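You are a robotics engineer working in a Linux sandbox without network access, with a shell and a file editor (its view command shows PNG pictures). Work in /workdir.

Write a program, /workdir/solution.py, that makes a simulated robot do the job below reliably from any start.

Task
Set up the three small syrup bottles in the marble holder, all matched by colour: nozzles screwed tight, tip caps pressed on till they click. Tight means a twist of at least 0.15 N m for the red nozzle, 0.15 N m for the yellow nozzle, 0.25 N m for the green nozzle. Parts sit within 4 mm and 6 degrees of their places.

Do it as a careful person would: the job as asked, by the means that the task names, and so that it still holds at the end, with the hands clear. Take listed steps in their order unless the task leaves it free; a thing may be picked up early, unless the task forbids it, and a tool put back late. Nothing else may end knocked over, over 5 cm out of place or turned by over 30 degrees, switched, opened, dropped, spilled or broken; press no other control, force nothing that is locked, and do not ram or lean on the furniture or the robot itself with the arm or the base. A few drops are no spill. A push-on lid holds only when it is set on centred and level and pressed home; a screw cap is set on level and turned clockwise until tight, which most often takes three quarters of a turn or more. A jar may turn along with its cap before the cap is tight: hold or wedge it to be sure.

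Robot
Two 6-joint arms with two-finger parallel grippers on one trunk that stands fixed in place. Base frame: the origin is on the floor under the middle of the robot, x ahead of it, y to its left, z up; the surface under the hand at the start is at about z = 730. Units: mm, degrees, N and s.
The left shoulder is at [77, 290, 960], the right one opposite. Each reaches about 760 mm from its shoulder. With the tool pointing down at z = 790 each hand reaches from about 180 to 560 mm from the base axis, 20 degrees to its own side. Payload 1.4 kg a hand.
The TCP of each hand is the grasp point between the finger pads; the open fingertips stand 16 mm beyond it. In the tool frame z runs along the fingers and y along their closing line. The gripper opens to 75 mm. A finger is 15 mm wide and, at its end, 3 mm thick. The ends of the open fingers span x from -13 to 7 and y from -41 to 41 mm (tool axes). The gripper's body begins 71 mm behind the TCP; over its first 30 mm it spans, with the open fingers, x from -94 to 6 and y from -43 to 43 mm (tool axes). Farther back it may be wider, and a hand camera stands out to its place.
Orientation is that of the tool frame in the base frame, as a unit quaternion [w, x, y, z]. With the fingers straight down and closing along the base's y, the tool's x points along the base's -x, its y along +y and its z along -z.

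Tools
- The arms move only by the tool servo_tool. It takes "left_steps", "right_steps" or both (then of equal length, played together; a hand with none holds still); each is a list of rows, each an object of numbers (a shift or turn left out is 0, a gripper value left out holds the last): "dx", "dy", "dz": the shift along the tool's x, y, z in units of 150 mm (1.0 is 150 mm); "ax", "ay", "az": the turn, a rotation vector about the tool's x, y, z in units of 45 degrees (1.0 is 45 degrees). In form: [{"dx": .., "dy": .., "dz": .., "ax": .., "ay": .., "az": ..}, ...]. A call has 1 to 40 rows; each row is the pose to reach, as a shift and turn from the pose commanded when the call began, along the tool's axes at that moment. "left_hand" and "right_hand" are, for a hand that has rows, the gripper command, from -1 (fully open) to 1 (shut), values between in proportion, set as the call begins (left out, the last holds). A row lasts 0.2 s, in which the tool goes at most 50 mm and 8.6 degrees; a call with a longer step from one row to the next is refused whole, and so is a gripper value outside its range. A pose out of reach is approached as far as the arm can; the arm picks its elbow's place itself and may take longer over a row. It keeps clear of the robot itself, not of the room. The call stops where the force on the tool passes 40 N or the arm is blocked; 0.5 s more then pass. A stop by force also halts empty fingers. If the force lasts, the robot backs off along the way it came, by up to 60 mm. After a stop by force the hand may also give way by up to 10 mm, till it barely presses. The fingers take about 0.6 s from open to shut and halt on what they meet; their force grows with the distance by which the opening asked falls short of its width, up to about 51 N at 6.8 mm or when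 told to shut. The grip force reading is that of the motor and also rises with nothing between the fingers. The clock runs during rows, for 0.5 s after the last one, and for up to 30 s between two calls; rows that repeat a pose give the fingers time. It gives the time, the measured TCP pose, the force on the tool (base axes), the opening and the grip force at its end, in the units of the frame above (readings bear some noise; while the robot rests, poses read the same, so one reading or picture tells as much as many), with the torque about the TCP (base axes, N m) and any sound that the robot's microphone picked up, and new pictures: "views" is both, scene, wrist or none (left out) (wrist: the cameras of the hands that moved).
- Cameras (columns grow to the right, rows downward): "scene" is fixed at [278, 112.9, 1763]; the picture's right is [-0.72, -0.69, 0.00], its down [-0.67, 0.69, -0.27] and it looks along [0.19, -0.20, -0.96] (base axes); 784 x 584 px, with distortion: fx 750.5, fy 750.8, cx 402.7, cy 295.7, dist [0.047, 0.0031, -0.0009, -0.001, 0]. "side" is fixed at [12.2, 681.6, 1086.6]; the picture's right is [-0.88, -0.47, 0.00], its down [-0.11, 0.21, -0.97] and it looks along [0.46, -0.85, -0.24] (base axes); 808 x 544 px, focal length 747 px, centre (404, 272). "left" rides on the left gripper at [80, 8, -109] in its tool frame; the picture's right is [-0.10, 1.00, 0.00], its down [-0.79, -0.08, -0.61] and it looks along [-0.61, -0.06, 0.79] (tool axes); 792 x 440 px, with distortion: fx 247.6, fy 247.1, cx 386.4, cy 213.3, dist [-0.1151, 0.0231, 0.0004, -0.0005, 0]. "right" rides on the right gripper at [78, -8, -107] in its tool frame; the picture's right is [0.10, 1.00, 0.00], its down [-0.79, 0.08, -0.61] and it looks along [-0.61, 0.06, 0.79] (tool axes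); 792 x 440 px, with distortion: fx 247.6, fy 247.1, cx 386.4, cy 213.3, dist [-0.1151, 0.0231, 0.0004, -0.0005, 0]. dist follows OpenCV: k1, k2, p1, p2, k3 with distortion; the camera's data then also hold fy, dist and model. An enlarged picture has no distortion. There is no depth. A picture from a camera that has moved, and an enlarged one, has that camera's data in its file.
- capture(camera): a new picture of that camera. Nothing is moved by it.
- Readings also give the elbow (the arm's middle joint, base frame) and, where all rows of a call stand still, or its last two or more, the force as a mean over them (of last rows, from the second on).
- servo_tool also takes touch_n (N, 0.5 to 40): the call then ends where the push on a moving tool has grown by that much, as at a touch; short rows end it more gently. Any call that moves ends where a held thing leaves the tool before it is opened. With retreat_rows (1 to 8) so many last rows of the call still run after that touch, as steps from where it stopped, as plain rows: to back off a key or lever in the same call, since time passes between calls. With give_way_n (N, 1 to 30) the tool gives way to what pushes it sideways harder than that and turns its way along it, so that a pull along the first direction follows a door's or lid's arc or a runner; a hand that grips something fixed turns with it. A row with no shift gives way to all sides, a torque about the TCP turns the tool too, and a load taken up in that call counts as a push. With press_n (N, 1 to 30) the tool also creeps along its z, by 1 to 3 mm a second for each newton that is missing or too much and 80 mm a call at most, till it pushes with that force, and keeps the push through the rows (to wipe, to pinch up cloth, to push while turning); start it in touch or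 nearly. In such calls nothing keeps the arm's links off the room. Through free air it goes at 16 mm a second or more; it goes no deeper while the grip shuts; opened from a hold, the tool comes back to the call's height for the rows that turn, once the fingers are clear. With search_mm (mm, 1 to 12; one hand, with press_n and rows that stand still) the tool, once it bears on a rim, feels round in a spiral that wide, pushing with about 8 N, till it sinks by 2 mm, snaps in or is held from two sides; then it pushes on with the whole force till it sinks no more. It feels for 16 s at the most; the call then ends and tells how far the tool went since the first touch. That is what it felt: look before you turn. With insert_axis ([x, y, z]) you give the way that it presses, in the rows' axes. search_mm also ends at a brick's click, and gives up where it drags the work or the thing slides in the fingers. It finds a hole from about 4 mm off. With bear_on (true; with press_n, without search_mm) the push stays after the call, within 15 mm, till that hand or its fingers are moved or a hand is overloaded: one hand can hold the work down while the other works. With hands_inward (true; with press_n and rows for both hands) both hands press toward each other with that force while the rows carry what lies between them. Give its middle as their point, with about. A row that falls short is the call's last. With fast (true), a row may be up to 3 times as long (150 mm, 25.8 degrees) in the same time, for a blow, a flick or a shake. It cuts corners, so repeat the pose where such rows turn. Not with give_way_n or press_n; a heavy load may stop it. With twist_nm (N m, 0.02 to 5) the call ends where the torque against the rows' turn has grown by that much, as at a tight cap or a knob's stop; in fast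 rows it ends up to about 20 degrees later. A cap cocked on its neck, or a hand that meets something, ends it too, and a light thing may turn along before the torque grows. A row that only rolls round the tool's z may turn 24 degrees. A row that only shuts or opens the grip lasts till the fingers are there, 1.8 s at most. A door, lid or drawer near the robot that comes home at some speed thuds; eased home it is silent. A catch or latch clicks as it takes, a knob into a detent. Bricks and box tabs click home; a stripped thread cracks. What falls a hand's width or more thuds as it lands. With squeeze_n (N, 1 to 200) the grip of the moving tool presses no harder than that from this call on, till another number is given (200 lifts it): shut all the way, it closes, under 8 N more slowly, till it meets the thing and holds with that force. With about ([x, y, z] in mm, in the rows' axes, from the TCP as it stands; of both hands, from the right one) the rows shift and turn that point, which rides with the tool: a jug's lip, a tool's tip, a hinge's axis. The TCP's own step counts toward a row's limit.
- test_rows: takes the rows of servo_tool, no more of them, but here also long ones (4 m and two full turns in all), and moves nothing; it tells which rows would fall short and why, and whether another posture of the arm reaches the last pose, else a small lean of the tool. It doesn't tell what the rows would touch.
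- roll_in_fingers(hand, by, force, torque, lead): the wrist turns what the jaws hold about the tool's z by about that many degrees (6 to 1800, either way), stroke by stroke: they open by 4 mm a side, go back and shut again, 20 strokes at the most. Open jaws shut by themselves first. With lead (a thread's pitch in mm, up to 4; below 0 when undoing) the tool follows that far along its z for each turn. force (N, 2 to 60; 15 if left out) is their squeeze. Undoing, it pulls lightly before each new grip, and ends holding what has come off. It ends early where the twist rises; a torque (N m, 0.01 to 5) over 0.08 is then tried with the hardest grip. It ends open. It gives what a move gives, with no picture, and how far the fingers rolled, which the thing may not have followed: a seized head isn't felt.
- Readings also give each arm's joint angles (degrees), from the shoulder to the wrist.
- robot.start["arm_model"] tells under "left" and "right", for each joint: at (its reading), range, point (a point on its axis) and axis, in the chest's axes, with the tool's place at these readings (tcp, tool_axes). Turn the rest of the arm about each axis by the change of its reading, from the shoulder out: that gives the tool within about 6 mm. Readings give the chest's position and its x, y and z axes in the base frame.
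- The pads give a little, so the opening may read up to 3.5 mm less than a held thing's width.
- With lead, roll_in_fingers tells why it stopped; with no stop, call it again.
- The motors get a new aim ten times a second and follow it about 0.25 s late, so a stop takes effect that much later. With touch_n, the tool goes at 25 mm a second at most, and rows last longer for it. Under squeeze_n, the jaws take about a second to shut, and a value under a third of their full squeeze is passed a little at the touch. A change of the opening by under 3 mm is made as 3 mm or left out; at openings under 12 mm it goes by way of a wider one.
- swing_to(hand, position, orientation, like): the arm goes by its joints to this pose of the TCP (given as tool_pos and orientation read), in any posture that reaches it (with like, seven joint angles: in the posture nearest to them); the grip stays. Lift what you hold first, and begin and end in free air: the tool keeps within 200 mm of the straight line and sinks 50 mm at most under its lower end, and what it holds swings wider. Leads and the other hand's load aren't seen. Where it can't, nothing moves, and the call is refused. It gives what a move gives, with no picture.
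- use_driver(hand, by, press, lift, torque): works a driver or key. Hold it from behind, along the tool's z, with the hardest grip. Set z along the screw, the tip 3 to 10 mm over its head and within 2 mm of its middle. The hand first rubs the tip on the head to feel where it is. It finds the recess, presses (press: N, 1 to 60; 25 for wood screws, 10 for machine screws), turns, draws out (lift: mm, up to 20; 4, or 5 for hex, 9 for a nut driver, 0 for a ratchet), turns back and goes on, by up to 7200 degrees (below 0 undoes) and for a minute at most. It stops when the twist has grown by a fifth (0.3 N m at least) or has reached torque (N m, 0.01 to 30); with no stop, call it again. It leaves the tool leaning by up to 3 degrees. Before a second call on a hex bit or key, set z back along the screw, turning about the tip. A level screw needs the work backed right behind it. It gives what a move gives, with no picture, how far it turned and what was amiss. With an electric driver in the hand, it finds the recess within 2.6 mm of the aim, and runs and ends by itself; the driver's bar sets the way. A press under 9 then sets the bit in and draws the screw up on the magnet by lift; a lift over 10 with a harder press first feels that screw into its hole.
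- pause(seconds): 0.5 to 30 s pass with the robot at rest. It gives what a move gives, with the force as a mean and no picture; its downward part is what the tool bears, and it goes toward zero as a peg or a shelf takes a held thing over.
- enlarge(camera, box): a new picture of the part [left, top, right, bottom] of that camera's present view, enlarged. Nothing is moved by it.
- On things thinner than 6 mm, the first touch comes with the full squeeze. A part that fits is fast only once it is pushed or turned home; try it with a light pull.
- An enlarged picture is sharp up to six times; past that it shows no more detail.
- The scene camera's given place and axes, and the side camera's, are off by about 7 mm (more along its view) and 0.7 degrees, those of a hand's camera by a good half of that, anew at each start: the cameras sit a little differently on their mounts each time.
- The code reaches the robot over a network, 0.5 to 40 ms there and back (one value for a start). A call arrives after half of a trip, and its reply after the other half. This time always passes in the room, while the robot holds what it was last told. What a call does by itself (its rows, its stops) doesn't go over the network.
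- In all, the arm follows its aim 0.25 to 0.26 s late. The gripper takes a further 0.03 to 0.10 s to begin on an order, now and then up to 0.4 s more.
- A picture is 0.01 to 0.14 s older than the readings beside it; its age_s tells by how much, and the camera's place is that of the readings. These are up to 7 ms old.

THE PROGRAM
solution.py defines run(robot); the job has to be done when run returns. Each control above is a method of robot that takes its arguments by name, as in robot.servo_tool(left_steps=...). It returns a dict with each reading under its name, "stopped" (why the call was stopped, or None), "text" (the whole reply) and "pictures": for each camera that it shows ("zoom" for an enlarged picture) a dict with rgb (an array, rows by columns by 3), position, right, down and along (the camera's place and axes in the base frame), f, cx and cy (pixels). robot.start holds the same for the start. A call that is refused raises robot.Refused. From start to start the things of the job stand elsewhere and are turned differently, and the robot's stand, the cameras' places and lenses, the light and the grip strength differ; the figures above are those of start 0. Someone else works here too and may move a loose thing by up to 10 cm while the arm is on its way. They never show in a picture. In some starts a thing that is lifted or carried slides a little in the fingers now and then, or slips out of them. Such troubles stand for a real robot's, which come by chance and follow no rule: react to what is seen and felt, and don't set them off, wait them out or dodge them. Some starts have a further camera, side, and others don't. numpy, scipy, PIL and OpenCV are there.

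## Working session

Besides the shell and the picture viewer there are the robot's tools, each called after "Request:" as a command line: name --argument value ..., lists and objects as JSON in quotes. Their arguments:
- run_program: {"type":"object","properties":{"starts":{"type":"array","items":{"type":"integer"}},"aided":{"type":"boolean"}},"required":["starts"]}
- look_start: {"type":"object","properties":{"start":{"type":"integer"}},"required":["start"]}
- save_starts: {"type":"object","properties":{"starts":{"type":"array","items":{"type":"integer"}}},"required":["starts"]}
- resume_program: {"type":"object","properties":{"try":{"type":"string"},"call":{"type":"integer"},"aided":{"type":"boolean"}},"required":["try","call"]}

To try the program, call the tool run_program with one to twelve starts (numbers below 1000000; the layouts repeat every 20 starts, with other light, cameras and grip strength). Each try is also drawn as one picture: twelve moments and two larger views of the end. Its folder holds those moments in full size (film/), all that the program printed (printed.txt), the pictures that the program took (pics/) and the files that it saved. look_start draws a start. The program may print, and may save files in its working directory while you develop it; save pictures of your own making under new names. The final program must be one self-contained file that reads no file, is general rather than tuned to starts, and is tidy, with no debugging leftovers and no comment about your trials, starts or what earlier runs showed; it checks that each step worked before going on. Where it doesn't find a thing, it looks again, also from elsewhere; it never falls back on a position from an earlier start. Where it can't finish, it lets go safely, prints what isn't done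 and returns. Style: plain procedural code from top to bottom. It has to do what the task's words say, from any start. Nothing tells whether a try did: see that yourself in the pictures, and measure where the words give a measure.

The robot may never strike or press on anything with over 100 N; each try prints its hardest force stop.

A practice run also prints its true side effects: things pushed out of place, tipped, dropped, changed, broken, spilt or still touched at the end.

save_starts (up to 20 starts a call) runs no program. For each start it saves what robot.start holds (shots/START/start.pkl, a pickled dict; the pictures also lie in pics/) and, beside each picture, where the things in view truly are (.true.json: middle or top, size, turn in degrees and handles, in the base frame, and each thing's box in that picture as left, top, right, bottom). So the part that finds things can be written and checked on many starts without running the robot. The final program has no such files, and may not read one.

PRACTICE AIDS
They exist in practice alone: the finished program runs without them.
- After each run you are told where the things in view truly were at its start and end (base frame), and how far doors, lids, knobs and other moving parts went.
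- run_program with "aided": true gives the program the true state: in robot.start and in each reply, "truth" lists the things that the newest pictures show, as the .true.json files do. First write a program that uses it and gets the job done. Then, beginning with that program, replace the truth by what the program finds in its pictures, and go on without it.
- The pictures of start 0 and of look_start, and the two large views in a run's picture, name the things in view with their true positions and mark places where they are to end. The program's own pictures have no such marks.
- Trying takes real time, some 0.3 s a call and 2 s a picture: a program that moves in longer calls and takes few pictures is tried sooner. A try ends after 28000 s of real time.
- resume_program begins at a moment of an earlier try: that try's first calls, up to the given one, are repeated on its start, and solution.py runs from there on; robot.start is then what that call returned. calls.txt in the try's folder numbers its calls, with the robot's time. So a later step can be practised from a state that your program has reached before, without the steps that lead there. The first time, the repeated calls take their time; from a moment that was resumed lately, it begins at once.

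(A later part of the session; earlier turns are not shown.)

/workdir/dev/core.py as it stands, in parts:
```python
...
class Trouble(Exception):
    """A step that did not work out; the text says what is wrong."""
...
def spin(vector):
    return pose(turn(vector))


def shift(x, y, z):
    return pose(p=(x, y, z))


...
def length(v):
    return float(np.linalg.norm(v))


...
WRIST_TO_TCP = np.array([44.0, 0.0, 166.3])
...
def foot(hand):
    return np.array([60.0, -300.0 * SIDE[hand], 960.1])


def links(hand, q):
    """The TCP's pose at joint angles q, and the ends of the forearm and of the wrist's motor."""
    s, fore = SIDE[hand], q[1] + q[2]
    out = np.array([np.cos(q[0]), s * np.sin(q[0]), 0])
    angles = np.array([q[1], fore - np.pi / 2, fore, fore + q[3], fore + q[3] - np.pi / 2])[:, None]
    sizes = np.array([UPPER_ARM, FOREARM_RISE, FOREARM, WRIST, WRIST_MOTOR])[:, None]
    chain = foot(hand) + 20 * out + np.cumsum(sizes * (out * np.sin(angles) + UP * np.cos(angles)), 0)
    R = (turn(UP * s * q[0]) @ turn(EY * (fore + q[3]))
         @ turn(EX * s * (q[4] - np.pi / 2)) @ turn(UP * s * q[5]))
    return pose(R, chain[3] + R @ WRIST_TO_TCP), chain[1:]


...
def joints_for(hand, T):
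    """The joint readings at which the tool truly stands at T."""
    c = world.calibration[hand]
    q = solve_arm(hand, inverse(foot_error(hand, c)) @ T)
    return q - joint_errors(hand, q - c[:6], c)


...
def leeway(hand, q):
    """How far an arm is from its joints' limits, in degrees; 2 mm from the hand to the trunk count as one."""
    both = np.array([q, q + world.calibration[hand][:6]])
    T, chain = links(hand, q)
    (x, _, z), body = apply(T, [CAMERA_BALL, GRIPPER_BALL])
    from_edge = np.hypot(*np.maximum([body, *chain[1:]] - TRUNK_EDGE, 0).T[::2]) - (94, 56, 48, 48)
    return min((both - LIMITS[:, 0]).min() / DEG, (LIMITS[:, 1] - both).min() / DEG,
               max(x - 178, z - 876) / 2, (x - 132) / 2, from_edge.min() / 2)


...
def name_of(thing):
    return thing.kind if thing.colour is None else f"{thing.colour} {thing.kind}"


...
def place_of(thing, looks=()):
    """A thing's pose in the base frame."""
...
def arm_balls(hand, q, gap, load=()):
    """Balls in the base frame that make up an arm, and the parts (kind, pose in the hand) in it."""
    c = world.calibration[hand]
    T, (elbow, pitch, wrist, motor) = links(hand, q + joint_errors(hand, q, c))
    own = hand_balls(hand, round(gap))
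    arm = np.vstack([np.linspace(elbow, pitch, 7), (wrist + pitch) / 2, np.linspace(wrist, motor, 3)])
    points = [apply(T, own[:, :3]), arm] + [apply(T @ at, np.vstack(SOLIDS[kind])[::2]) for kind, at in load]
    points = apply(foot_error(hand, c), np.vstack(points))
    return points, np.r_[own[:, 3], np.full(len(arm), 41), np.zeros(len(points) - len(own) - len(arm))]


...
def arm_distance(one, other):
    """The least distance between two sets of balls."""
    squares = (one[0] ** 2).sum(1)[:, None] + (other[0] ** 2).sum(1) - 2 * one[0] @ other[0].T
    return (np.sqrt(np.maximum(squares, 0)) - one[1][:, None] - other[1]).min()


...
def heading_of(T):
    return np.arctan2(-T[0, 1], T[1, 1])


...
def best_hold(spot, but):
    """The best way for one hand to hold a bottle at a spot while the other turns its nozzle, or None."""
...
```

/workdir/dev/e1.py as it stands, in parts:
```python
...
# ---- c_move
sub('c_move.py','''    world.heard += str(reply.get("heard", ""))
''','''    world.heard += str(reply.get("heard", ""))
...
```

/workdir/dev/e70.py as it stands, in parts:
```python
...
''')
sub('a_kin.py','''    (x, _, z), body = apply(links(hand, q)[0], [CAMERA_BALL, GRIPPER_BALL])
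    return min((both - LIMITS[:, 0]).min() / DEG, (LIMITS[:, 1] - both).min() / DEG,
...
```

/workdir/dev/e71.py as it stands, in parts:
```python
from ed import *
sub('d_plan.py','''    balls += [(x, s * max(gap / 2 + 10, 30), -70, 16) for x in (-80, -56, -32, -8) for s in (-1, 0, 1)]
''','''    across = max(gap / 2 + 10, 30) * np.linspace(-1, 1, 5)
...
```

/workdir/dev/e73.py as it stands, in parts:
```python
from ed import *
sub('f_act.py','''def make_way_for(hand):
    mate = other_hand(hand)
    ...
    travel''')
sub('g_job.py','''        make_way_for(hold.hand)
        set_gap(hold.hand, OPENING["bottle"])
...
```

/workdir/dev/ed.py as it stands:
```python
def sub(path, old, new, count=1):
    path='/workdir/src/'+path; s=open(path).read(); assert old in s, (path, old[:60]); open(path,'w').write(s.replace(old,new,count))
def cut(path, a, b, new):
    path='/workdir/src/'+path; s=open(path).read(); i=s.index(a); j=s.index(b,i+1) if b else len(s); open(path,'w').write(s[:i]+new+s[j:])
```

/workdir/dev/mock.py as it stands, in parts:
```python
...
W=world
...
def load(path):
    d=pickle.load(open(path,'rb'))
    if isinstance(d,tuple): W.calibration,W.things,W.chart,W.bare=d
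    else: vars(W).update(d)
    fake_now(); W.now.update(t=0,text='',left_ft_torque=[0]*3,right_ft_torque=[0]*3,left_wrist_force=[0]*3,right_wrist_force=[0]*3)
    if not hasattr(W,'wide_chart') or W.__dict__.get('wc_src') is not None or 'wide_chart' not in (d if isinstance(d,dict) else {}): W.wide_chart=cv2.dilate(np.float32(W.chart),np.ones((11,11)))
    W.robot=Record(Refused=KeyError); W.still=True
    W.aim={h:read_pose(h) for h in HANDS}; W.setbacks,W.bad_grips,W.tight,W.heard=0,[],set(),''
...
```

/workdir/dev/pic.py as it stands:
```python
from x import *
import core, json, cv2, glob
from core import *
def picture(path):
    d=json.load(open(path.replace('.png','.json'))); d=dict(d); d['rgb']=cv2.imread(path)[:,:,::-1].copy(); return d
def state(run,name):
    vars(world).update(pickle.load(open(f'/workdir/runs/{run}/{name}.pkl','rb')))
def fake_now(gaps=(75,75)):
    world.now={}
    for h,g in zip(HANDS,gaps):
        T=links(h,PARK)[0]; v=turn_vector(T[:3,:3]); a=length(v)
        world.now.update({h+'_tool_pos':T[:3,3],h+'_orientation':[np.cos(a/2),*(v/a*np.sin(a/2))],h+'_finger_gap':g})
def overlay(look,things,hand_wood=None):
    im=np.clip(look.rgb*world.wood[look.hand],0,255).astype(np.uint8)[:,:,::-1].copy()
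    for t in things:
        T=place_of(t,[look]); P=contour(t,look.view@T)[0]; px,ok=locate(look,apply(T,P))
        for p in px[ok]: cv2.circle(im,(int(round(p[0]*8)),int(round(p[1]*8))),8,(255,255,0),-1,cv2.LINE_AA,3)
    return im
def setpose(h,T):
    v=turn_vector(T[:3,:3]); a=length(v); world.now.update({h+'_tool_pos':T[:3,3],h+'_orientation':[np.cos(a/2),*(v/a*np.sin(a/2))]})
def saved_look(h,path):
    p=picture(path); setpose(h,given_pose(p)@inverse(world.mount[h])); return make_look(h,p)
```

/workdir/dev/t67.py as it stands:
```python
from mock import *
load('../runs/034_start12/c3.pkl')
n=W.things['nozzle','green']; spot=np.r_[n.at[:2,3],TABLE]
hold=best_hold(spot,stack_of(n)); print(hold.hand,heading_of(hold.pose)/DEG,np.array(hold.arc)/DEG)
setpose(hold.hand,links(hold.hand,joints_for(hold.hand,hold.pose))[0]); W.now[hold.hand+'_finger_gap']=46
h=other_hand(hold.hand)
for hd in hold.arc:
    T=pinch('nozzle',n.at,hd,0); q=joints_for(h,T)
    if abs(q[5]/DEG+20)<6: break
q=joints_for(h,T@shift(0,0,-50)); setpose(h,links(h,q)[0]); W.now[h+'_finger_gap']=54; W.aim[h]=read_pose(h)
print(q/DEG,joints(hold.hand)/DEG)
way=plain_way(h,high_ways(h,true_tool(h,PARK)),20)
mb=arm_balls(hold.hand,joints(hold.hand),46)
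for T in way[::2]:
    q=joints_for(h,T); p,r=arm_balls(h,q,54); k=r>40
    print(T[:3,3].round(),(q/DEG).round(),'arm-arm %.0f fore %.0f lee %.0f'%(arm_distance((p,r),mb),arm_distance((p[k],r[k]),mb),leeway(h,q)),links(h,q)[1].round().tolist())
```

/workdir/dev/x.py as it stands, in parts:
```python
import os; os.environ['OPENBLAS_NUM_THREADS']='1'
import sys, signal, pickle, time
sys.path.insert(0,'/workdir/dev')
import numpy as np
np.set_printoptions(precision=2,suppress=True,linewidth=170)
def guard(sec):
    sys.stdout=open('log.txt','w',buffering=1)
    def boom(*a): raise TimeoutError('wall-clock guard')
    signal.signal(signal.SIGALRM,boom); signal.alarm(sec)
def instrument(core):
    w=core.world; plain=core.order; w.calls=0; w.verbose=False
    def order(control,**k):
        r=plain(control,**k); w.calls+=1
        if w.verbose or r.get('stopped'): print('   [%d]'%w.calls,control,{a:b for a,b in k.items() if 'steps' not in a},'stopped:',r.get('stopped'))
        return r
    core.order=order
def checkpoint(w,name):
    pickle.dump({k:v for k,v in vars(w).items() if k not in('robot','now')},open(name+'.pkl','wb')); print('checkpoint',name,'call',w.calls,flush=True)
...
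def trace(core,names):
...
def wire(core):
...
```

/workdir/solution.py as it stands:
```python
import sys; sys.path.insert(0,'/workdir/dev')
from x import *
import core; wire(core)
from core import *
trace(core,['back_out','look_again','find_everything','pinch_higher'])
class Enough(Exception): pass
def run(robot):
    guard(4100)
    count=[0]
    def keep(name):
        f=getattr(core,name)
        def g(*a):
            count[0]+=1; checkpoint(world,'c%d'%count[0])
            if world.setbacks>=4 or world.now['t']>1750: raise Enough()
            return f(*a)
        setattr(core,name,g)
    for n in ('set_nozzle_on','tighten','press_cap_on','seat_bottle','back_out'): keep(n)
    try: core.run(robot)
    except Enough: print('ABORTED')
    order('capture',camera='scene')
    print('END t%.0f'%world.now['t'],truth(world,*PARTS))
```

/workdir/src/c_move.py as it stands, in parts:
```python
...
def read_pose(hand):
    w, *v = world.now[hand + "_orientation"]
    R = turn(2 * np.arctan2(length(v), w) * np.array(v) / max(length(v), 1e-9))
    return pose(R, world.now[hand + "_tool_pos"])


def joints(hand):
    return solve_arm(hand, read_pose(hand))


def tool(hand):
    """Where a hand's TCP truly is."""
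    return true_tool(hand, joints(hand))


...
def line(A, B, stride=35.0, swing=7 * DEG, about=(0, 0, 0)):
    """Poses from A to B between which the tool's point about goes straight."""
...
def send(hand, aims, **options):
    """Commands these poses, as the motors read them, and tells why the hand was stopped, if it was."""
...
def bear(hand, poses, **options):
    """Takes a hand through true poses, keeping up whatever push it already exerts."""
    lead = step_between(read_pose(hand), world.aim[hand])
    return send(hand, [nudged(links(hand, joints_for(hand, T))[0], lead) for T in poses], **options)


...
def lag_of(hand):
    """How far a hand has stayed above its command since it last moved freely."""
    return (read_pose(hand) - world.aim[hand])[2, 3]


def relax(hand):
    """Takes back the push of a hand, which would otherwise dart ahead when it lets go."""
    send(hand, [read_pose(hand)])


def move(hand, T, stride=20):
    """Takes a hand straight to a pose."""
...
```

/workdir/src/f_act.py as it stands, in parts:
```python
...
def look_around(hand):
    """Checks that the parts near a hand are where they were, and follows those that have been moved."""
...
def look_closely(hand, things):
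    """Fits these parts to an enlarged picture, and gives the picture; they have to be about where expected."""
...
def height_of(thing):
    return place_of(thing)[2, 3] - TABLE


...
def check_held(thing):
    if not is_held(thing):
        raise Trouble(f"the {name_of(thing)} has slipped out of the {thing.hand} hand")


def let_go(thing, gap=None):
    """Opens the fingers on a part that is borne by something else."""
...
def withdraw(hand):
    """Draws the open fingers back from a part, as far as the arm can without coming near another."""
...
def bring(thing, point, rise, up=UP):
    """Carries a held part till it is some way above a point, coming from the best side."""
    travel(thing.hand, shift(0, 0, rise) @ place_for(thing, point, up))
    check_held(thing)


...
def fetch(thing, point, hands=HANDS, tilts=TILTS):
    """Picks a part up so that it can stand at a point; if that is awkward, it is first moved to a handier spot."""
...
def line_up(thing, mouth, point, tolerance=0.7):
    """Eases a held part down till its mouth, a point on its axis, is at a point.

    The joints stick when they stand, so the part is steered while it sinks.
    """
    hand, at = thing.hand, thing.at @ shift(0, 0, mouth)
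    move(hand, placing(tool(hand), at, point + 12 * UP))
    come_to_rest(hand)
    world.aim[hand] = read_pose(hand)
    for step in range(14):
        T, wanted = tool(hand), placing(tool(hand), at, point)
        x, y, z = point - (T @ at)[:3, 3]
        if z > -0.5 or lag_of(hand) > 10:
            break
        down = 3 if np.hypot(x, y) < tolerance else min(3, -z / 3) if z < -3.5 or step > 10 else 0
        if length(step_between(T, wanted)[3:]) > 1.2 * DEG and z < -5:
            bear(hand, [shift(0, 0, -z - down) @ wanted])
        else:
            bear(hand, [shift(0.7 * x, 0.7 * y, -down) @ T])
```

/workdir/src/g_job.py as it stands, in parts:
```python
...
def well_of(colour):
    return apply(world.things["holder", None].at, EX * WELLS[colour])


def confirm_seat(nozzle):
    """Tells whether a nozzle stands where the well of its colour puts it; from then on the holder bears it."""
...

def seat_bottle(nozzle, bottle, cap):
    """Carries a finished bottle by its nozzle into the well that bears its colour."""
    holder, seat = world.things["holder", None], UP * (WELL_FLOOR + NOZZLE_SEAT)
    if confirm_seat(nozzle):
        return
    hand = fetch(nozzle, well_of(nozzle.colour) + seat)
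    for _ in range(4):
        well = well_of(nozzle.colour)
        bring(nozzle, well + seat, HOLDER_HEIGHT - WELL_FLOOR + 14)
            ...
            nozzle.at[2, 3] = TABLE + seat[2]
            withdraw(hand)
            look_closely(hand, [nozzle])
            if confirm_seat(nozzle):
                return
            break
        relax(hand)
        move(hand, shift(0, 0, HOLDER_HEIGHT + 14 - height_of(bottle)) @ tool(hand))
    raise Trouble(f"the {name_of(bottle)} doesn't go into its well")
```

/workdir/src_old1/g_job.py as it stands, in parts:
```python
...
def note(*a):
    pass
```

View /workdir/runs/034_start12/film.png

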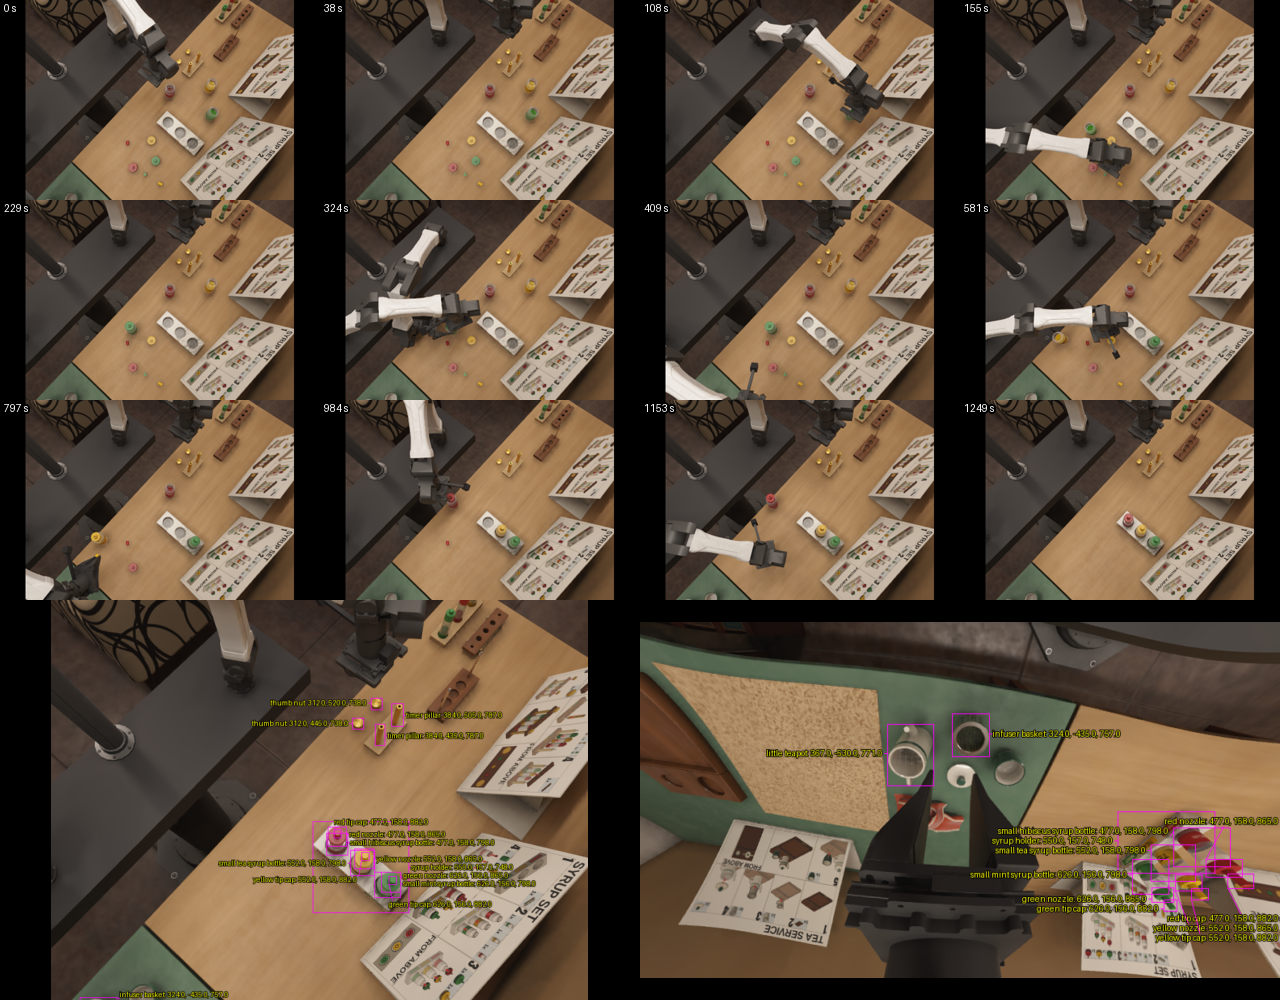

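```bash
cd /workdir/dev; cat >> t67.py <<'E'
print()
def elbow(h,q):
    s=SIDE[h]; out=np.array([np.cos(q[0]),s*np.sin(q[0]),0]); a=foot(h)+20*out
    return np.linspace(a,a+264*(out*np.sin(q[1])+UP*np.cos(q[1])),7)
le=elbow(hold.hand,joints(hold.hand)); print(le[-1],links(hold.hand,joints(hold.hand))[1].round())
for T in way[:10]:
    q=joints_for(h,T); p,r=arm_balls(h,q,54); k=r>40; e=elbow(h,q)
    print(e[-1].round(),'upper-left %.0f  fore-leftupper %.0f'%(arm_distance((e,np.full(7,41)),mb),arm_distance((p[k],r[k]),(le,np.full(7,41)))))
E
timeout 100 python t67.py | tail -16
cat > e68.py <<'E'
from ed import *
sub('c_move.py','''def relax(hand):''','''def push_of(hand):
    """About how hard a hand pushes down, in newtons; the farther an arm reaches, the softer it is."""
    return 0.7 * lag_of(hand) * (400 / max(length((tool(hand)[:3, 3] - foot(hand))[:2]), 400)) ** 2


def relax(hand):''')
sub('f_act.py','if z > -0.5 or lag_of(hand) > 10:','if z > -0.5 or push_of(hand) > 6.5:')
cut('g_job.py','def seat_bottle(','''doesn't go into its well")''','''def sight_well(nozzle, bottle):
    """The mouth of a held bottle's well; the holder's height is left free in the fit, as the hand's may be off."""
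    holder = world.things["holder", None]
    holder.sd = LYING_SD * (1, 1, 10, 1, 1, 1)
    look_closely(nozzle.hand, [nozzle, bottle, holder])
    holder.sd, holder.at[2, 3] = LYING_SD, TABLE
    return well_of(nozzle.colour) + UP * HOLDER_HEIGHT


def feel_into_well(hand, bottle):
    """Presses a bottle down lightly and slides it round in a widening spiral; tells whether it sinks into its well."""
    for step in range(-5, 25):
        offset = 1.2 * np.sqrt(max(step, 0)) * np.array([np.cos(step), np.sin(step), 0])
        miss = well_of(bottle.colour) + offset - place_of(bottle)[:3, 3]
        lead = (world.aim[hand] - read_pose(hand))[:3, 3]
        x, y, _ = np.clip(lead + 0.8 * miss, -7, 7) - lead
        send(hand, [shift(x, y, -4 * (push_of(hand) < 7)) @ world.aim[hand]])
        note('feel %d push %.1f' % (step, push_of(hand)), hand, bottle)
        if height_of(bottle) < HOLDER_RIM - 7:
            return True
    return False


def seat_bottle(nozzle, bottle, cap):
    """Carries a finished bottle by its nozzle into the well that bears its colour."""
    if confirm_seat(nozzle):
        return
    seat = UP * (WELL_FLOOR + NOZZLE_SEAT)
    hand = fetch(nozzle, well_of(nozzle.colour) + seat)
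    for _ in range(4):
        well = well_of(nozzle.colour)
        bring(nozzle, well + seat, HOLDER_HEIGHT - WELL_FLOOR + 14)
        look_around(hand)
        if length(well_of(nozzle.colour) - well) < 15:
            break
    for _ in range(3):
        line_up(nozzle, -NOZZLE_SEAT, sight_well(nozzle, bottle) + 2 * UP, 1.2)
        note('over well', hand, bottle)
        has_sunk = feel_into_well(hand, bottle)
        check_held(nozzle)
        if has_sunk:
            bear(hand, line(tool(hand), shift(0, 0, WELL_FLOOR - 5 - height_of(bottle)) @ tool(hand), 5))
            note('on floor', hand, bottle)
            let_go(nozzle, 56)
            nozzle.at[2, 3] = TABLE + seat[2]
            withdraw(hand)
            look_closely(hand, [nozzle])
            if confirm_seat(nozzle):
                return
            break
        relax(hand)
        move(hand, shift(0, 0, HOLDER_HEIGHT + 18 - height_of(bottle)) @ tool(hand))
    raise Trouble(f"the {name_of(bottle)} doesn't go into its well")''')
E
cat ed.py; python e68.py; tail -c 900 ../src/g_job.py
```

```text
[ 289. -456.  970.] [-30.   5. 101.  71.  90. -30.] arm-arm 276 fore 315 lee 17 [[112.0, -330.0, 1281.0], [315.0, -447.0, 1211.0], [319.0, -449.0, 1137.0], [379.0, -484.0, 1141.0]]

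[ 180.12   65.24 1061.62] [[ 202.   22. 1096.]
 [ 267. -104.  896.]
 [ 251.  -73.  831.]
 [ 279. -128.  798.]]
[ 221. -124. 1109.] upper-left 44  fore-leftupper 102
[ 222. -123. 1106.] upper-left 42  fore-leftupper 103
[ 225. -120. 1099.] upper-left 35  fore-leftupper 101
[ 227. -117. 1093.] upper-left 30  fore-leftupper 98
[ 230. -115. 1087.] upper-left 25  fore-leftupper 97
[ 231. -113. 1083.] upper-left 22  fore-leftupper 95
[ 233. -115. 1083.] upper-left 24  fore-leftupper 99
[ 235. -121. 1090.] upper-left 33  fore-leftupper 109
[ 238. -130. 1097.] upper-left 45  fore-leftupper 123
[ 241. -142. 1105.] upper-left 59  fore-leftupper 140
def sub(path, old, new, count=1):
    path='/workdir/src/'+path; s=open(path).read(); assert old in s, (path, old[:60]); open(path,'w').write(s.replace(old,new,count))
def cut(path, a, b, new):
    path='/workdir/src/'+path; s=open(path).read(); i=s.index(a); j=s.index(b,i+1) if b else len(s); open(path,'w').write(s[:i]+new+s[j:])
_around(hand)
        if length(well_of(nozzle.colour) - well) < 15:
            break
    for _ in range(3):
        line_up(nozzle, -NOZZLE_SEAT, sight_well(nozzle, bottle) + 2 * UP, 1.2)
        note('over well', hand, bottle)
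        has_sunk = feel_into_well(hand, bottle)
        check_held(nozzle)
        if has_sunk:
            bear(hand, line(tool(hand), shift(0, 0, WELL_FLOOR - 5 - height_of(bottle)) @ tool(hand), 5))
            note('on floor', hand, bottle)
            let_go(nozzle, 56)
            nozzle.at[2, 3] = TABLE + seat[2]
            withdraw(hand)
            look_closely(hand, [nozzle])
            if confirm_seat(nozzle):
                return
            break
        relax(hand)
        move(hand, shift(0, 0, HOLDER_HEIGHT + 18 - height_of(bottle)) @ tool(hand))
    raise Trouble(f"the {name_of(bottle)} doesn't go into its well")doesn't go into its well")
```

```bash
cd /workdir/dev; cat > e69.py <<'E'
from ed import *
sub('g_job.py','''its well")doesn't go into its well")''','''its well")''')
sub('a_kin.py','''"""The TCP's pose at joint angles q, and the ends of the forearm and of the wrist's motor."""''','''"""The TCP's pose at joint angles q, and the elbow and the ends of the forearm and of the wrist's motor."""''')
sub('a_kin.py','chain[3] + R @ WRIST_TO_TCP), chain[1:]','chain[3] + R @ WRIST_TO_TCP), chain')
sub('a_kin.py','[body, *chain[1:]]','[body, *chain[2:]]')
sub('d_plan.py','T, (elbow, pitch, wrist, motor) =','T, (elbow, bend, pitch, wrist, motor) =')
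sub('d_plan.py','np.vstack([np.linspace(elbow, pitch, 7),','np.vstack([elbow, np.linspace(bend, pitch, 7),')
E
python e69.py; sh build.sh; grep -n "links(" core.py | grep -v "\[0\]"; timeout 100 python t67.py | sed -n 1,10p | cut -c1-90
nproc; (timeout 280 python mock.py 0 ../runs/034_start12/c1.pkl w17.pkl > m1.txt 2>&1 &) ; (timeout 280 python mock.py 0 ../runs/034_start15/c1.pkl w18.pkl > m2.txt 2>&1 &); (timeout 280 python mock.py 0 w0.pkl w6.pkl > m3.txt 2>&1 &) ; (timeout 280 python mock.py 0 ../runs/029_start9/c1.pkl ../runs/029_start10/c1.pkl > m4.txt 2>&1 &)
```

```text
107:def links(hand, q):
173:    T, chain = links(hand, q)
1008:    T, (elbow, bend, pitch, wrist, motor) = links(hand, q + joint_errors(hand, q, c))
left -142.5 [115.22 105.22  95.22  85.22  75.22  65.22]
[ 47.6   55.52  39.93  85.29  87.79 -25.55] [ 62.9   67.39  77.47  63.42 153.63 -62.67]
[384.  20. 906.] [ 47.  55.  40.  85.  88. -26.] arm-arm 39 fore 45 lee 3 [[222.0, -127.0,
[402.  -1. 915.] [ 44.  53.  41.  85.  88. -26.] arm-arm 32 fore 59 lee 3 [[228.0, -140.0,
[430. -41. 931.] [ 38.  50.  44.  84.  89. -27.] arm-arm 48 fore 86 lee 4 [[236.0, -164.0,
[455. -88. 948.] [ 31.  47.  46.  84.  89. -28.] arm-arm 86 fore 116 lee 4 [[242.0, -191.0
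[ 473. -138.  964.] [ 24.  43.  48.  83.  90. -29.] arm-arm 130 fore 144 lee 5 [[242.0, -2
[ 484. -190.  980.] [ 18.  39.  51.  82.  90. -30.] arm-arm 171 fore 171 lee 6 [[239.0, -2
[ 488. -242.  996.] [ 11.  36.  53.  81.  91. -31.] arm-arm 196 fore 196 lee 7 [[231.0, -2
[ 484. -294. 1011.] [  4.  32.  56.  81.  91. -32.] arm-arm 218 fore 218 lee 7 [[221.0, -2
2
```

```bash
cd /workdir/dev; cat > final.py <<'E'
"""Builds the tidy file (dev/tidy.py) and a self-contained logging variant (dev/logged.py)."""
import glob, ast, re
text=''.join(open(p).read() for p in sorted(glob.glob('/workdir/src/[a-h]_*.py')))
tidy=''.join(l for l in text.splitlines(True) if not re.match(r'\s*note\(',l)).rstrip()+'\n'
open('/workdir/dev/tidy.py','w').write(tidy)
tree=ast.parse(tidy)
names=[n.id for n in ast.walk(tree) if isinstance(n,ast.Name) and isinstance(n.ctx,ast.Load)]
for node in tree.body:
    defs=[node.name] if isinstance(node,(ast.FunctionDef,ast.ClassDef)) else [a.asname or a.name for a in node.names] if isinstance(node,(ast.Import,ast.ImportFrom)) else [n.id for n in ast.walk(node) if isinstance(n,ast.Name) and isinstance(n.ctx,ast.Store)] if isinstance(node,ast.Assign) else []
    for d in defs:
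        if d not in names and d!='run': print('unused',d)
    if isinstance(node,ast.FunctionDef):
        loads={n.id for n in ast.walk(node) if isinstance(n,ast.Name) and isinstance(n.ctx,ast.Load)}
        stores={n.id for n in ast.walk(node) if isinstance(n,ast.Name) and isinstance(n.ctx,ast.Store)}|{a.arg for a in node.args.args}
        if stores-loads-{'_'}: print('unused in',node.name,stores-loads-{'_'})
import builtins
known={n.id for n in ast.walk(tree) if isinstance(n,ast.Name) and isinstance(n.ctx,ast.Store)}|{n.name for n in ast.walk(tree) if isinstance(n,(ast.FunctionDef,ast.ClassDef,ast.ExceptHandler))}|{n.arg for n in ast.walk(tree) if isinstance(n,ast.arg)}|{a.asname or a.name for n in tree.body if isinstance(n,(ast.Import,ast.ImportFrom)) for a in n.names}|set(dir(builtins))
print('undefined',set(names)-known, 'lines',tidy.count('\n'),'longest',max(map(len,tidy.splitlines())))
x=open('/workdir/dev/x.py').read()
x=x[x.index('def instrument'):]
open('/workdir/dev/logged.py','w').write(text+'''
import sys, signal, pickle, time
np.set_printoptions(precision=2,suppress=True,linewidth=170)
def note(*a): pass
class _Me:
    def __getattr__(self,k): return globals()[k]
    def __setattr__(self,k,v): globals()[k]=v
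'''+x+'''
_core=_Me(); wire(_core); trace(_core,['back_out','look_again','find_everything','pinch_higher'])
_run=run
class Enough(Exception): pass
def run(robot):
    sys.stdout=open('log.txt','w',buffering=1)
    count=[0]; t0=time.time()
    def keep(name):
        f=globals()[name]
        def g(*a):
            count[0]+=1; checkpoint(world,'c%d'%count[0])
            if time.time()-t0>4300: raise Enough()
            return f(*a)
        globals()[name]=g
    for n in ('set_nozzle_on','tighten','press_cap_on','seat_bottle','back_out'): keep(n)
    try: _run(robot)
    except Enough: print('ABORTED')
    print('END t%.0f'%world.now['t'])
''')
E
python final.py; python -c "
import logged; print('ok')"; python - <<'E'
import ast,collections
t=ast.parse(open('/workdir/dev/logged.py').read())
c=collections.Counter(n.name for n in t.body if isinstance(n,ast.FunctionDef)); print([k for k,v in c.items() if v>1])
E
sleep 150; cat m?.txt
```

```text
unused in joint_errors {'hand'}
unused in press_cap_on {'bottle'}
unused in seat_bottle {'cap'}
undefined set() lines 2122 longest 120
ok
['run']
== ../runs/034_start12/c1.pkl holder [557. 157.] -1
   green B:l t20 c13 h45 MOVE bottle->(380,20) N:r t20 c13 h10 MOVE nozzle->(420,-200) N:r t0 c12 h133 hold l arc6 c14 C:r t0 c12 h156 lee17 N:l t35 c13 h49 | cpu 41 robot 242 
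   yellow B:l t5 c9 h48 MOVE bottle->(300,-100) N:r t-0 c15 h133 hold r arc5 c25 C:r t30 c16 lee13 N:l t20 c11 h50 | cpu 37 robot 219 
== ../runs/034_start15/c1.pkl holder [543.  78.] -20
   green B:l t-0 c7 h47 MOVE bottle->(300,-40) N:r t0 c13 h134 hold r arc5 c32 C:r t40 c17 h9 MOVE cap->(480,-40) C:r t25 c16 lee12 N:r t50 c15 h50 | cpu 37 robot 226 
   yellow B:l t5 c9 h47 MOVE bottle->(440,0) N:l t-0 c12 h134 hold r arc5 c23 C:r t30 c13 lee14 N:l t-15 c11 h50 | cpu 27 robot 220 
== w0.pkl holder [517.  56.] 32
   green B:l t-0 c8 h11 MOVE bottle->(300,60) N:r t0 c12 h135 hold r arc5 c45 C:r t0 c8 h9 MOVE cap->(400,-160) C:r t-5 c15 lee13 N:l t25 c11 h51 | cpu 31 robot 227 {('tighten', 'yellow nozzle'): 5}
   yellow B:l t-0 c6 h11 MOVE bottle->(300,40) N:r t0 c11 h135 hold r arc5 c31 C:r t-0 c9 h9 MOVE cap->(380,-120) C:r t-5 c16 lee11 N:l t20 c9 h50 | cpu 28 robot 218 
== ../runs/029_start9/c1.pkl holder [676. -11.] -92
   red B:l t0 c7 h11 MOVE bottle->(420,100) N:r t-0 c9 h10 MOVE nozzle->(480,0) N:l t0 c28 h134 hold r arc6 c23 C:r t-0 c25 lee14 N:l t50 c18 h50 | cpu 38 robot 250 {('press_cap_on', 'yellow nozzle'): 6}
   yellow B:l t5 c7 h10 MOVE bottle->(460,80) N:l t0 c15 h134 hold r arc5 c23 C:r t35 c14 lee18 N:r t50 c19 h50 | cpu 32 robot 185 
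```

```bash
cd /workdir/dev; pkill -f mock.py; cat m?.txt | grep -c TROUBLE; cat > t70.py <<'E'
from mock import *
load('w0.pkl'); W.things={k:v for k,v in W.things.items() if k[0]=='holder'}
W.things['holder',None].at=shift(650,0,TABLE)@spin(UP*np.pi/2)
new=core.arm_balls
def old(hand,q,gap,load=()):
    p,r=new(hand,q,gap,load); k=np.argmax(r==41); return np.delete(p,k,0),np.delete(r,k)
for x in (300,340,380,420,460):
    row=''
    for y in (0,40,80,120):
        for f in (old,new):
            core.arm_balls=f; h=best_hold(np.array([x,y,TABLE]),[])
            row+=' %s'%('%s%4.0f a%d c%2.0f'%(h.hand[0],heading_of(h.pose)/DEG,len(h.arc),h.cost) if h else '    none    ')
        row+=' |'
    print(x,row,flush=True)
E
timeout 200 python t70.py
```

```text
0
300      none         none     |     none         none     |     none         none     |     none         none     |
340      none         none     |     none         none     |     none         none     |     none         none     |
380  r -75 a5 c21 r -75 a5 c21 | l  82 a5 c22 l  82 a5 c22 | r -67 a5 c20 r -67 a5 c20 | r -60 a5 c22 r -60 a5 c22 |
420  r 158 a5 c20 r 158 a5 c20 | r 150 a6 c17 r 150 a6 c17 | r 158 a6 c18 r -67 a5 c21 | r 165 a5 c20     none     |
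460      none         none     | r -75 a6 c17 r -75 a6 c17 | r 158 a6 c17 r 158 a6 c17 | r -67 a6 c17 r -67 a6 c17 |
```

```bash
cd /workdir; cp dev/logged.py solution.py; cp dev/core.py dev/core_035.py
```

```text
(no output)
```

Request:
run_program --starts '[116,117,118,119]'

```text
start 116: the program ran to its end; ended at 1447 s after 916 calls; force stops 0; side effects: none; picture: runs/035_start116/film.png
truly, at the start (base frame, mm): syrup holder middle [502.0, 68.0, 748.0], turned -16.0 degrees; small hibiscus syrup bottle middle [347.0, 215.0, 790.0], turned 120.0 degrees; small tea syrup bottle middle [490.0, 397.0, 790.0], turned 145.0 degrees; small mint syrup bottle middle [444.0, 287.0, 790.0], turned 14.0 degrees; red nozzle middle [498.0, -218.0, 749.0], turned -41.0 degrees; red tip cap middle [431.0, -197.0, 737.0], turned 80.0 degrees; yellow nozzle middle [320.0, 19.0, 749.0], turned -102.0 degrees; yellow tip cap middle [570.0, -126.0, 737.0], turned 112.0 degrees; green nozzle middle [447.0, -54.0, 749.0], turned -178.0 degrees; green tip cap middle [502.0, -59.0, 737.0], turned -149.0 degrees; timer pillar middle [384.0, 385.0, 787.0], turned -90.0 degrees; thumb nut middle [312.0, 395.0, 738.0], turned -90.0 degrees; timer pillar middle [384.0, 455.0, 787.0], turned -90.0 degrees; peg board middle [384.0, 420.0, 747.0], turned -90.0 degrees; thumb nut middle [312.0, 470.0, 738.0], turned -90.0 degrees; little cup middle [377.0, -405.0, 755.0], turned -90.0 degrees
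truly, at the end (base frame, mm): syrup holder middle [502.0, 68.0, 748.0], turned -16.0 degrees; small hibiscus syrup bottle middle [432.0, 88.0, 798.0], turned 69.0 degrees; small tea syrup bottle middle [503.0, 69.0, 798.0], turned 43.0 degrees; small mint syrup bottle middle [574.0, 48.0, 798.0], turned -59.0 degrees; red nozzle middle [432.0, 88.0, 865.0], turned -146.0 degrees; red tip cap middle [432.0, 88.0, 882.0], turned 135.0 degrees; yellow nozzle middle [503.0, 69.0, 865.0], turned 154.0 degrees; yellow tip cap middle [503.0, 69.0, 882.0], turned 147.0 degrees; green nozzle middle [574.0, 48.0, 865.0], turned 108.0 degrees; green tip cap middle [574.0, 48.0, 882.0], turned 128.0 degrees; timer pillar middle [384.0, 455.0, 787.0], turned -90.0 degrees; timer pillar middle [384.0, 385.0, 787.0], turned -90.0 degrees; infuser basket middle [324.0, -485.0, 757.0], turned -90.0 degrees; thumb nut middle [312.0, 470.0, 738.0], turned -90.0 degrees; thumb nut middle [312.0, 395.0, 738.0], turned -90.0 degrees; little cup middle [377.0, -405.0, 755.0], turned -90.0 degrees

start 117: the program ran to its end; ended at 1555 s after 1044 calls; force stops 0; side effects: none; picture: runs/035_start117/film.png
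truly, at the start (base frame, mm): syrup holder middle [494.0, 108.0, 748.0], turned -22.0 degrees; small hibiscus syrup bottle middle [306.0, 333.0, 790.0], turned 155.0 degrees; small tea syrup bottle middle [517.0, 418.0, 790.0], turned -48.0 degrees; small mint syrup bottle middle [531.0, 325.0, 790.0], turned -99.0 degrees; red nozzle middle [478.0, -162.0, 749.0], turned 33.0 degrees; red tip cap middle [351.0, -185.0, 737.0], turned 3.0 degrees; yellow nozzle middle [395.0, -93.0, 749.0], turned 104.0 degrees; yellow tip cap middle [674.0, -67.0, 737.0], turned -63.0 degrees; green nozzle middle [606.0, -73.0, 749.0], turned -19.0 degrees; green tip cap middle [519.0, -4.0, 737.0], turned -111.0 degrees; little teapot middle [367.0, -530.0, 771.0], turned 0.0 degrees; infuser basket middle [324.0, -435.0, 757.0], turned -90.0 degrees; little teapot lid middle [427.0, -435.0, 746.0], turned -90.0 degrees; little cup middle [377.0, -355.0, 755.0], turned -90.0 degrees; napkin middle [553.0, -504.0, 752.0], its own corners [[603.0, -413.0, 735.0], [551.0, -471.0, 731.0], [509.0, -582.0, 731.0], [586.0, -495.0, 760.0]], 17% lying open; timer pillar middle [384.0, 435.0, 787.0], turned -90.0 degrees
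truly, at the end (base frame, mm): syrup holder middle [494.0, 108.0, 748.0], turned -22.0 degrees; small hibiscus syrup bottle middle [427.0, 136.0, 798.0], turned 70.0 degrees; small tea syrup bottle middle [495.0, 109.0, 798.0], turned -170.0 degrees; small mint syrup bottle middle [564.0, 81.0, 798.0], turned 121.0 degrees; red nozzle middle [427.0, 136.0, 865.0], turned -90.0 degrees; red tip cap middle [427.0, 136.0, 882.0], turned -108.0 degrees; yellow nozzle middle [495.0, 109.0, 865.0], turned -19.0 degrees; yellow tip cap middle [495.0, 109.0, 882.0], turned -44.0 degrees; green nozzle middle [564.0, 81.0, 865.0], turned -87.0 degrees; green tip cap middle [564.0, 81.0, 882.0], turned -113.0 degrees; timer pillar middle [384.0, 435.0, 787.0], turned -90.0 degrees; timer pillar middle [384.0, 505.0, 787.0], turned -90.0 degrees; infuser basket middle [324.0, -435.0, 757.0], turned -90.0 degrees; thumb nut middle [312.0, 445.0, 738.0], turned -90.0 degrees; little teapot middle [367.0, -530.0, 771.0], turned 0.0 degrees; thumb nut middle [312.0, 520.0, 738.0], turned -90.0 degrees

start 118: the program ran to its end; ended at 1269 s after 815 calls; force stops 0; side effects: none; picture: runs/035_start118/film.png
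truly, at the start (base frame, mm): syrup holder middle [611.0, 182.0, 748.0], turned 91.0 degrees; small hibiscus syrup bottle middle [367.0, 183.0, 790.0], turned 17.0 degrees; small tea syrup bottle middle [357.0, 304.0, 790.0], turned 97.0 degrees; small mint syrup bottle middle [490.0, 108.0, 790.0], turned -178.0 degrees; red nozzle middle [500.0, -52.0, 749.0], turned -106.0 degrees; red tip cap middle [397.0, -135.0, 737.0], turned -14.0 degrees; yellow nozzle middle [401.0, 1.0, 749.0], turned -143.0 degrees; yellow tip cap middle [610.0, -30.0, 737.0], turned -34.0 degrees; green nozzle middle [502.0, -138.0, 749.0], turned 86.0 degrees; green tip cap middle [596.0, 26.0, 737.0], turned -134.0 degrees; little cup middle [377.0, -305.0, 755.0], turned -90.0 degrees; timer pillar middle [384.0, 485.0, 787.0], turned -90.0 degrees; infuser basket middle [324.0, -385.0, 757.0], turned -90.0 degrees; thumb nut middle [312.0, 495.0, 738.0], turned -90.0 degrees; little teapot lid middle [427.0, -385.0, 746.0], turned -90.0 degrees; timer pillar middle [384.0, 555.0, 787.0], turned -90.0 degrees
truly, at the end (base frame, mm): syrup holder middle [611.0, 182.0, 748.0], turned 91.0 degrees; small hibiscus syrup bottle middle [612.0, 109.0, 798.0], turned 76.0 degrees; small tea syrup bottle middle [611.0, 182.0, 798.0], turned 73.0 degrees; small mint syrup bottle middle [610.0, 257.0, 798.0], turned 73.0 degrees; red nozzle middle [612.0, 109.0, 865.0], turned -178.0 degrees; red tip cap middle [612.0, 109.0, 882.0], turned 47.0 degrees; yellow nozzle middle [611.0, 182.0, 865.0], turned 85.0 degrees; yellow tip cap middle [611.0, 182.0, 882.0], turned -73.0 degrees; green nozzle middle [610.0, 257.0, 865.0], turned -35.0 degrees; green tip cap middle [610.0, 257.0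, 882.0], turned -116.0 degrees; timer pillar middle [384.0, 485.0, 787.0], turned -90.0 degrees; little teapot middle [367.0, -480.0, 771.0], turned 0.0 degrees; timer pillar middle [384.0, 555.0, 787.0], turned -90.0 degrees; infuser basket middle [324.0, -385.0, 757.0], turned -90.0 degrees; thumb nut middle [312.0, 495.0, 738.0], turned -90.0 degrees; thumb nut middle [312.0, 570.0, 738.0], turned -90.0 degrees

start 119: the program ran to its end; ended at 1408 s after 937 calls; force stops 0; side effects: none; picture: runs/035_start119/film.png
truly, at the start (base frame, mm): syrup holder middle [565.0, 68.0, 748.0], turned -163.0 degrees; small hibiscus syrup bottle middle [339.0, 148.0, 790.0], turned -112.0 degrees; small tea syrup bottle middle [548.0, 363.0, 790.0], turned 12.0 degrees; small mint syrup bottle middle [471.0, 196.0, 790.0], turned -45.0 degrees; red nozzle middle [480.0, -212.0, 749.0], turned -102.0 degrees; red tip cap middle [409.0, -211.0, 737.0], turned 57.0 degrees; yellow nozzle middle [371.0, -13.0, 749.0], turned -100.0 degrees; yellow tip cap middle [571.0, -131.0, 737.0], turned 14.0 degrees; green nozzle middle [429.0, -45.0, 749.0], turned 92.0 degrees; green tip cap middle [482.0, -47.0, 737.0], turned 162.0 degrees; infuser basket middle [374.0, -435.0, 757.0], turned -90.0 degrees; little teapot middle [417.0, -530.0, 771.0], turned 0.0 degrees; little cup middle [427.0, -355.0, 755.0], turned -90.0 degrees; little teapot lid middle [477.0, -435.0, 746.0], turned -90.0 degrees; timer pillar middle [434.0, 435.0, 787.0], turned -90.0 degrees; thumb nut middle [362.0, 445.0, 738.0], turned -90.0 degrees
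truly, at the end (base frame, mm): syrup holder middle [565.0, 68.0, 748.0], turned -163.0 degrees; small hibiscus syrup bottle middle [635.0, 89.0, 798.0], turned 166.0 degrees; small tea syrup bottle middle [565.0, 69.0, 798.0], turned -83.0 degrees; small mint syrup bottle middle [493.0, 47.0, 798.0], turned -112.0 degrees; red nozzle middle [635.0, 89.0, 865.0], turned 45.0 degrees; red tip cap middle [635.0, 89.0, 882.0], turned -179.0 degrees; yellow nozzle middle [565.0, 69.0, 865.0], turned 58.0 degrees; yellow tip cap middle [565.0, 69.0, 882.0], turned -144.0 degrees; green nozzle middle [493.0, 47.0, 865.0], turned 71.0 degrees; green tip cap middle [493.0, 47.0, 882.0], turned -57.0 degrees; infuser basket middle [374.0, -435.0, 757.0], turned -90.0 degrees; timer pillar middle [434.0, 435.0, 787.0], turned -90.0 degrees; thumb nut middle [362.0, 445.0, 738.0], turned -90.0 degrees; timer pillar middle [434.0, 505.0, 787.0], turned -90.0 degrees; thumb nut middle [362.0, 520.0, 738.0], turned -90.0 degrees; little teapot middle [417.0, -530.0, 771.0], turned 0.0 degrees
```

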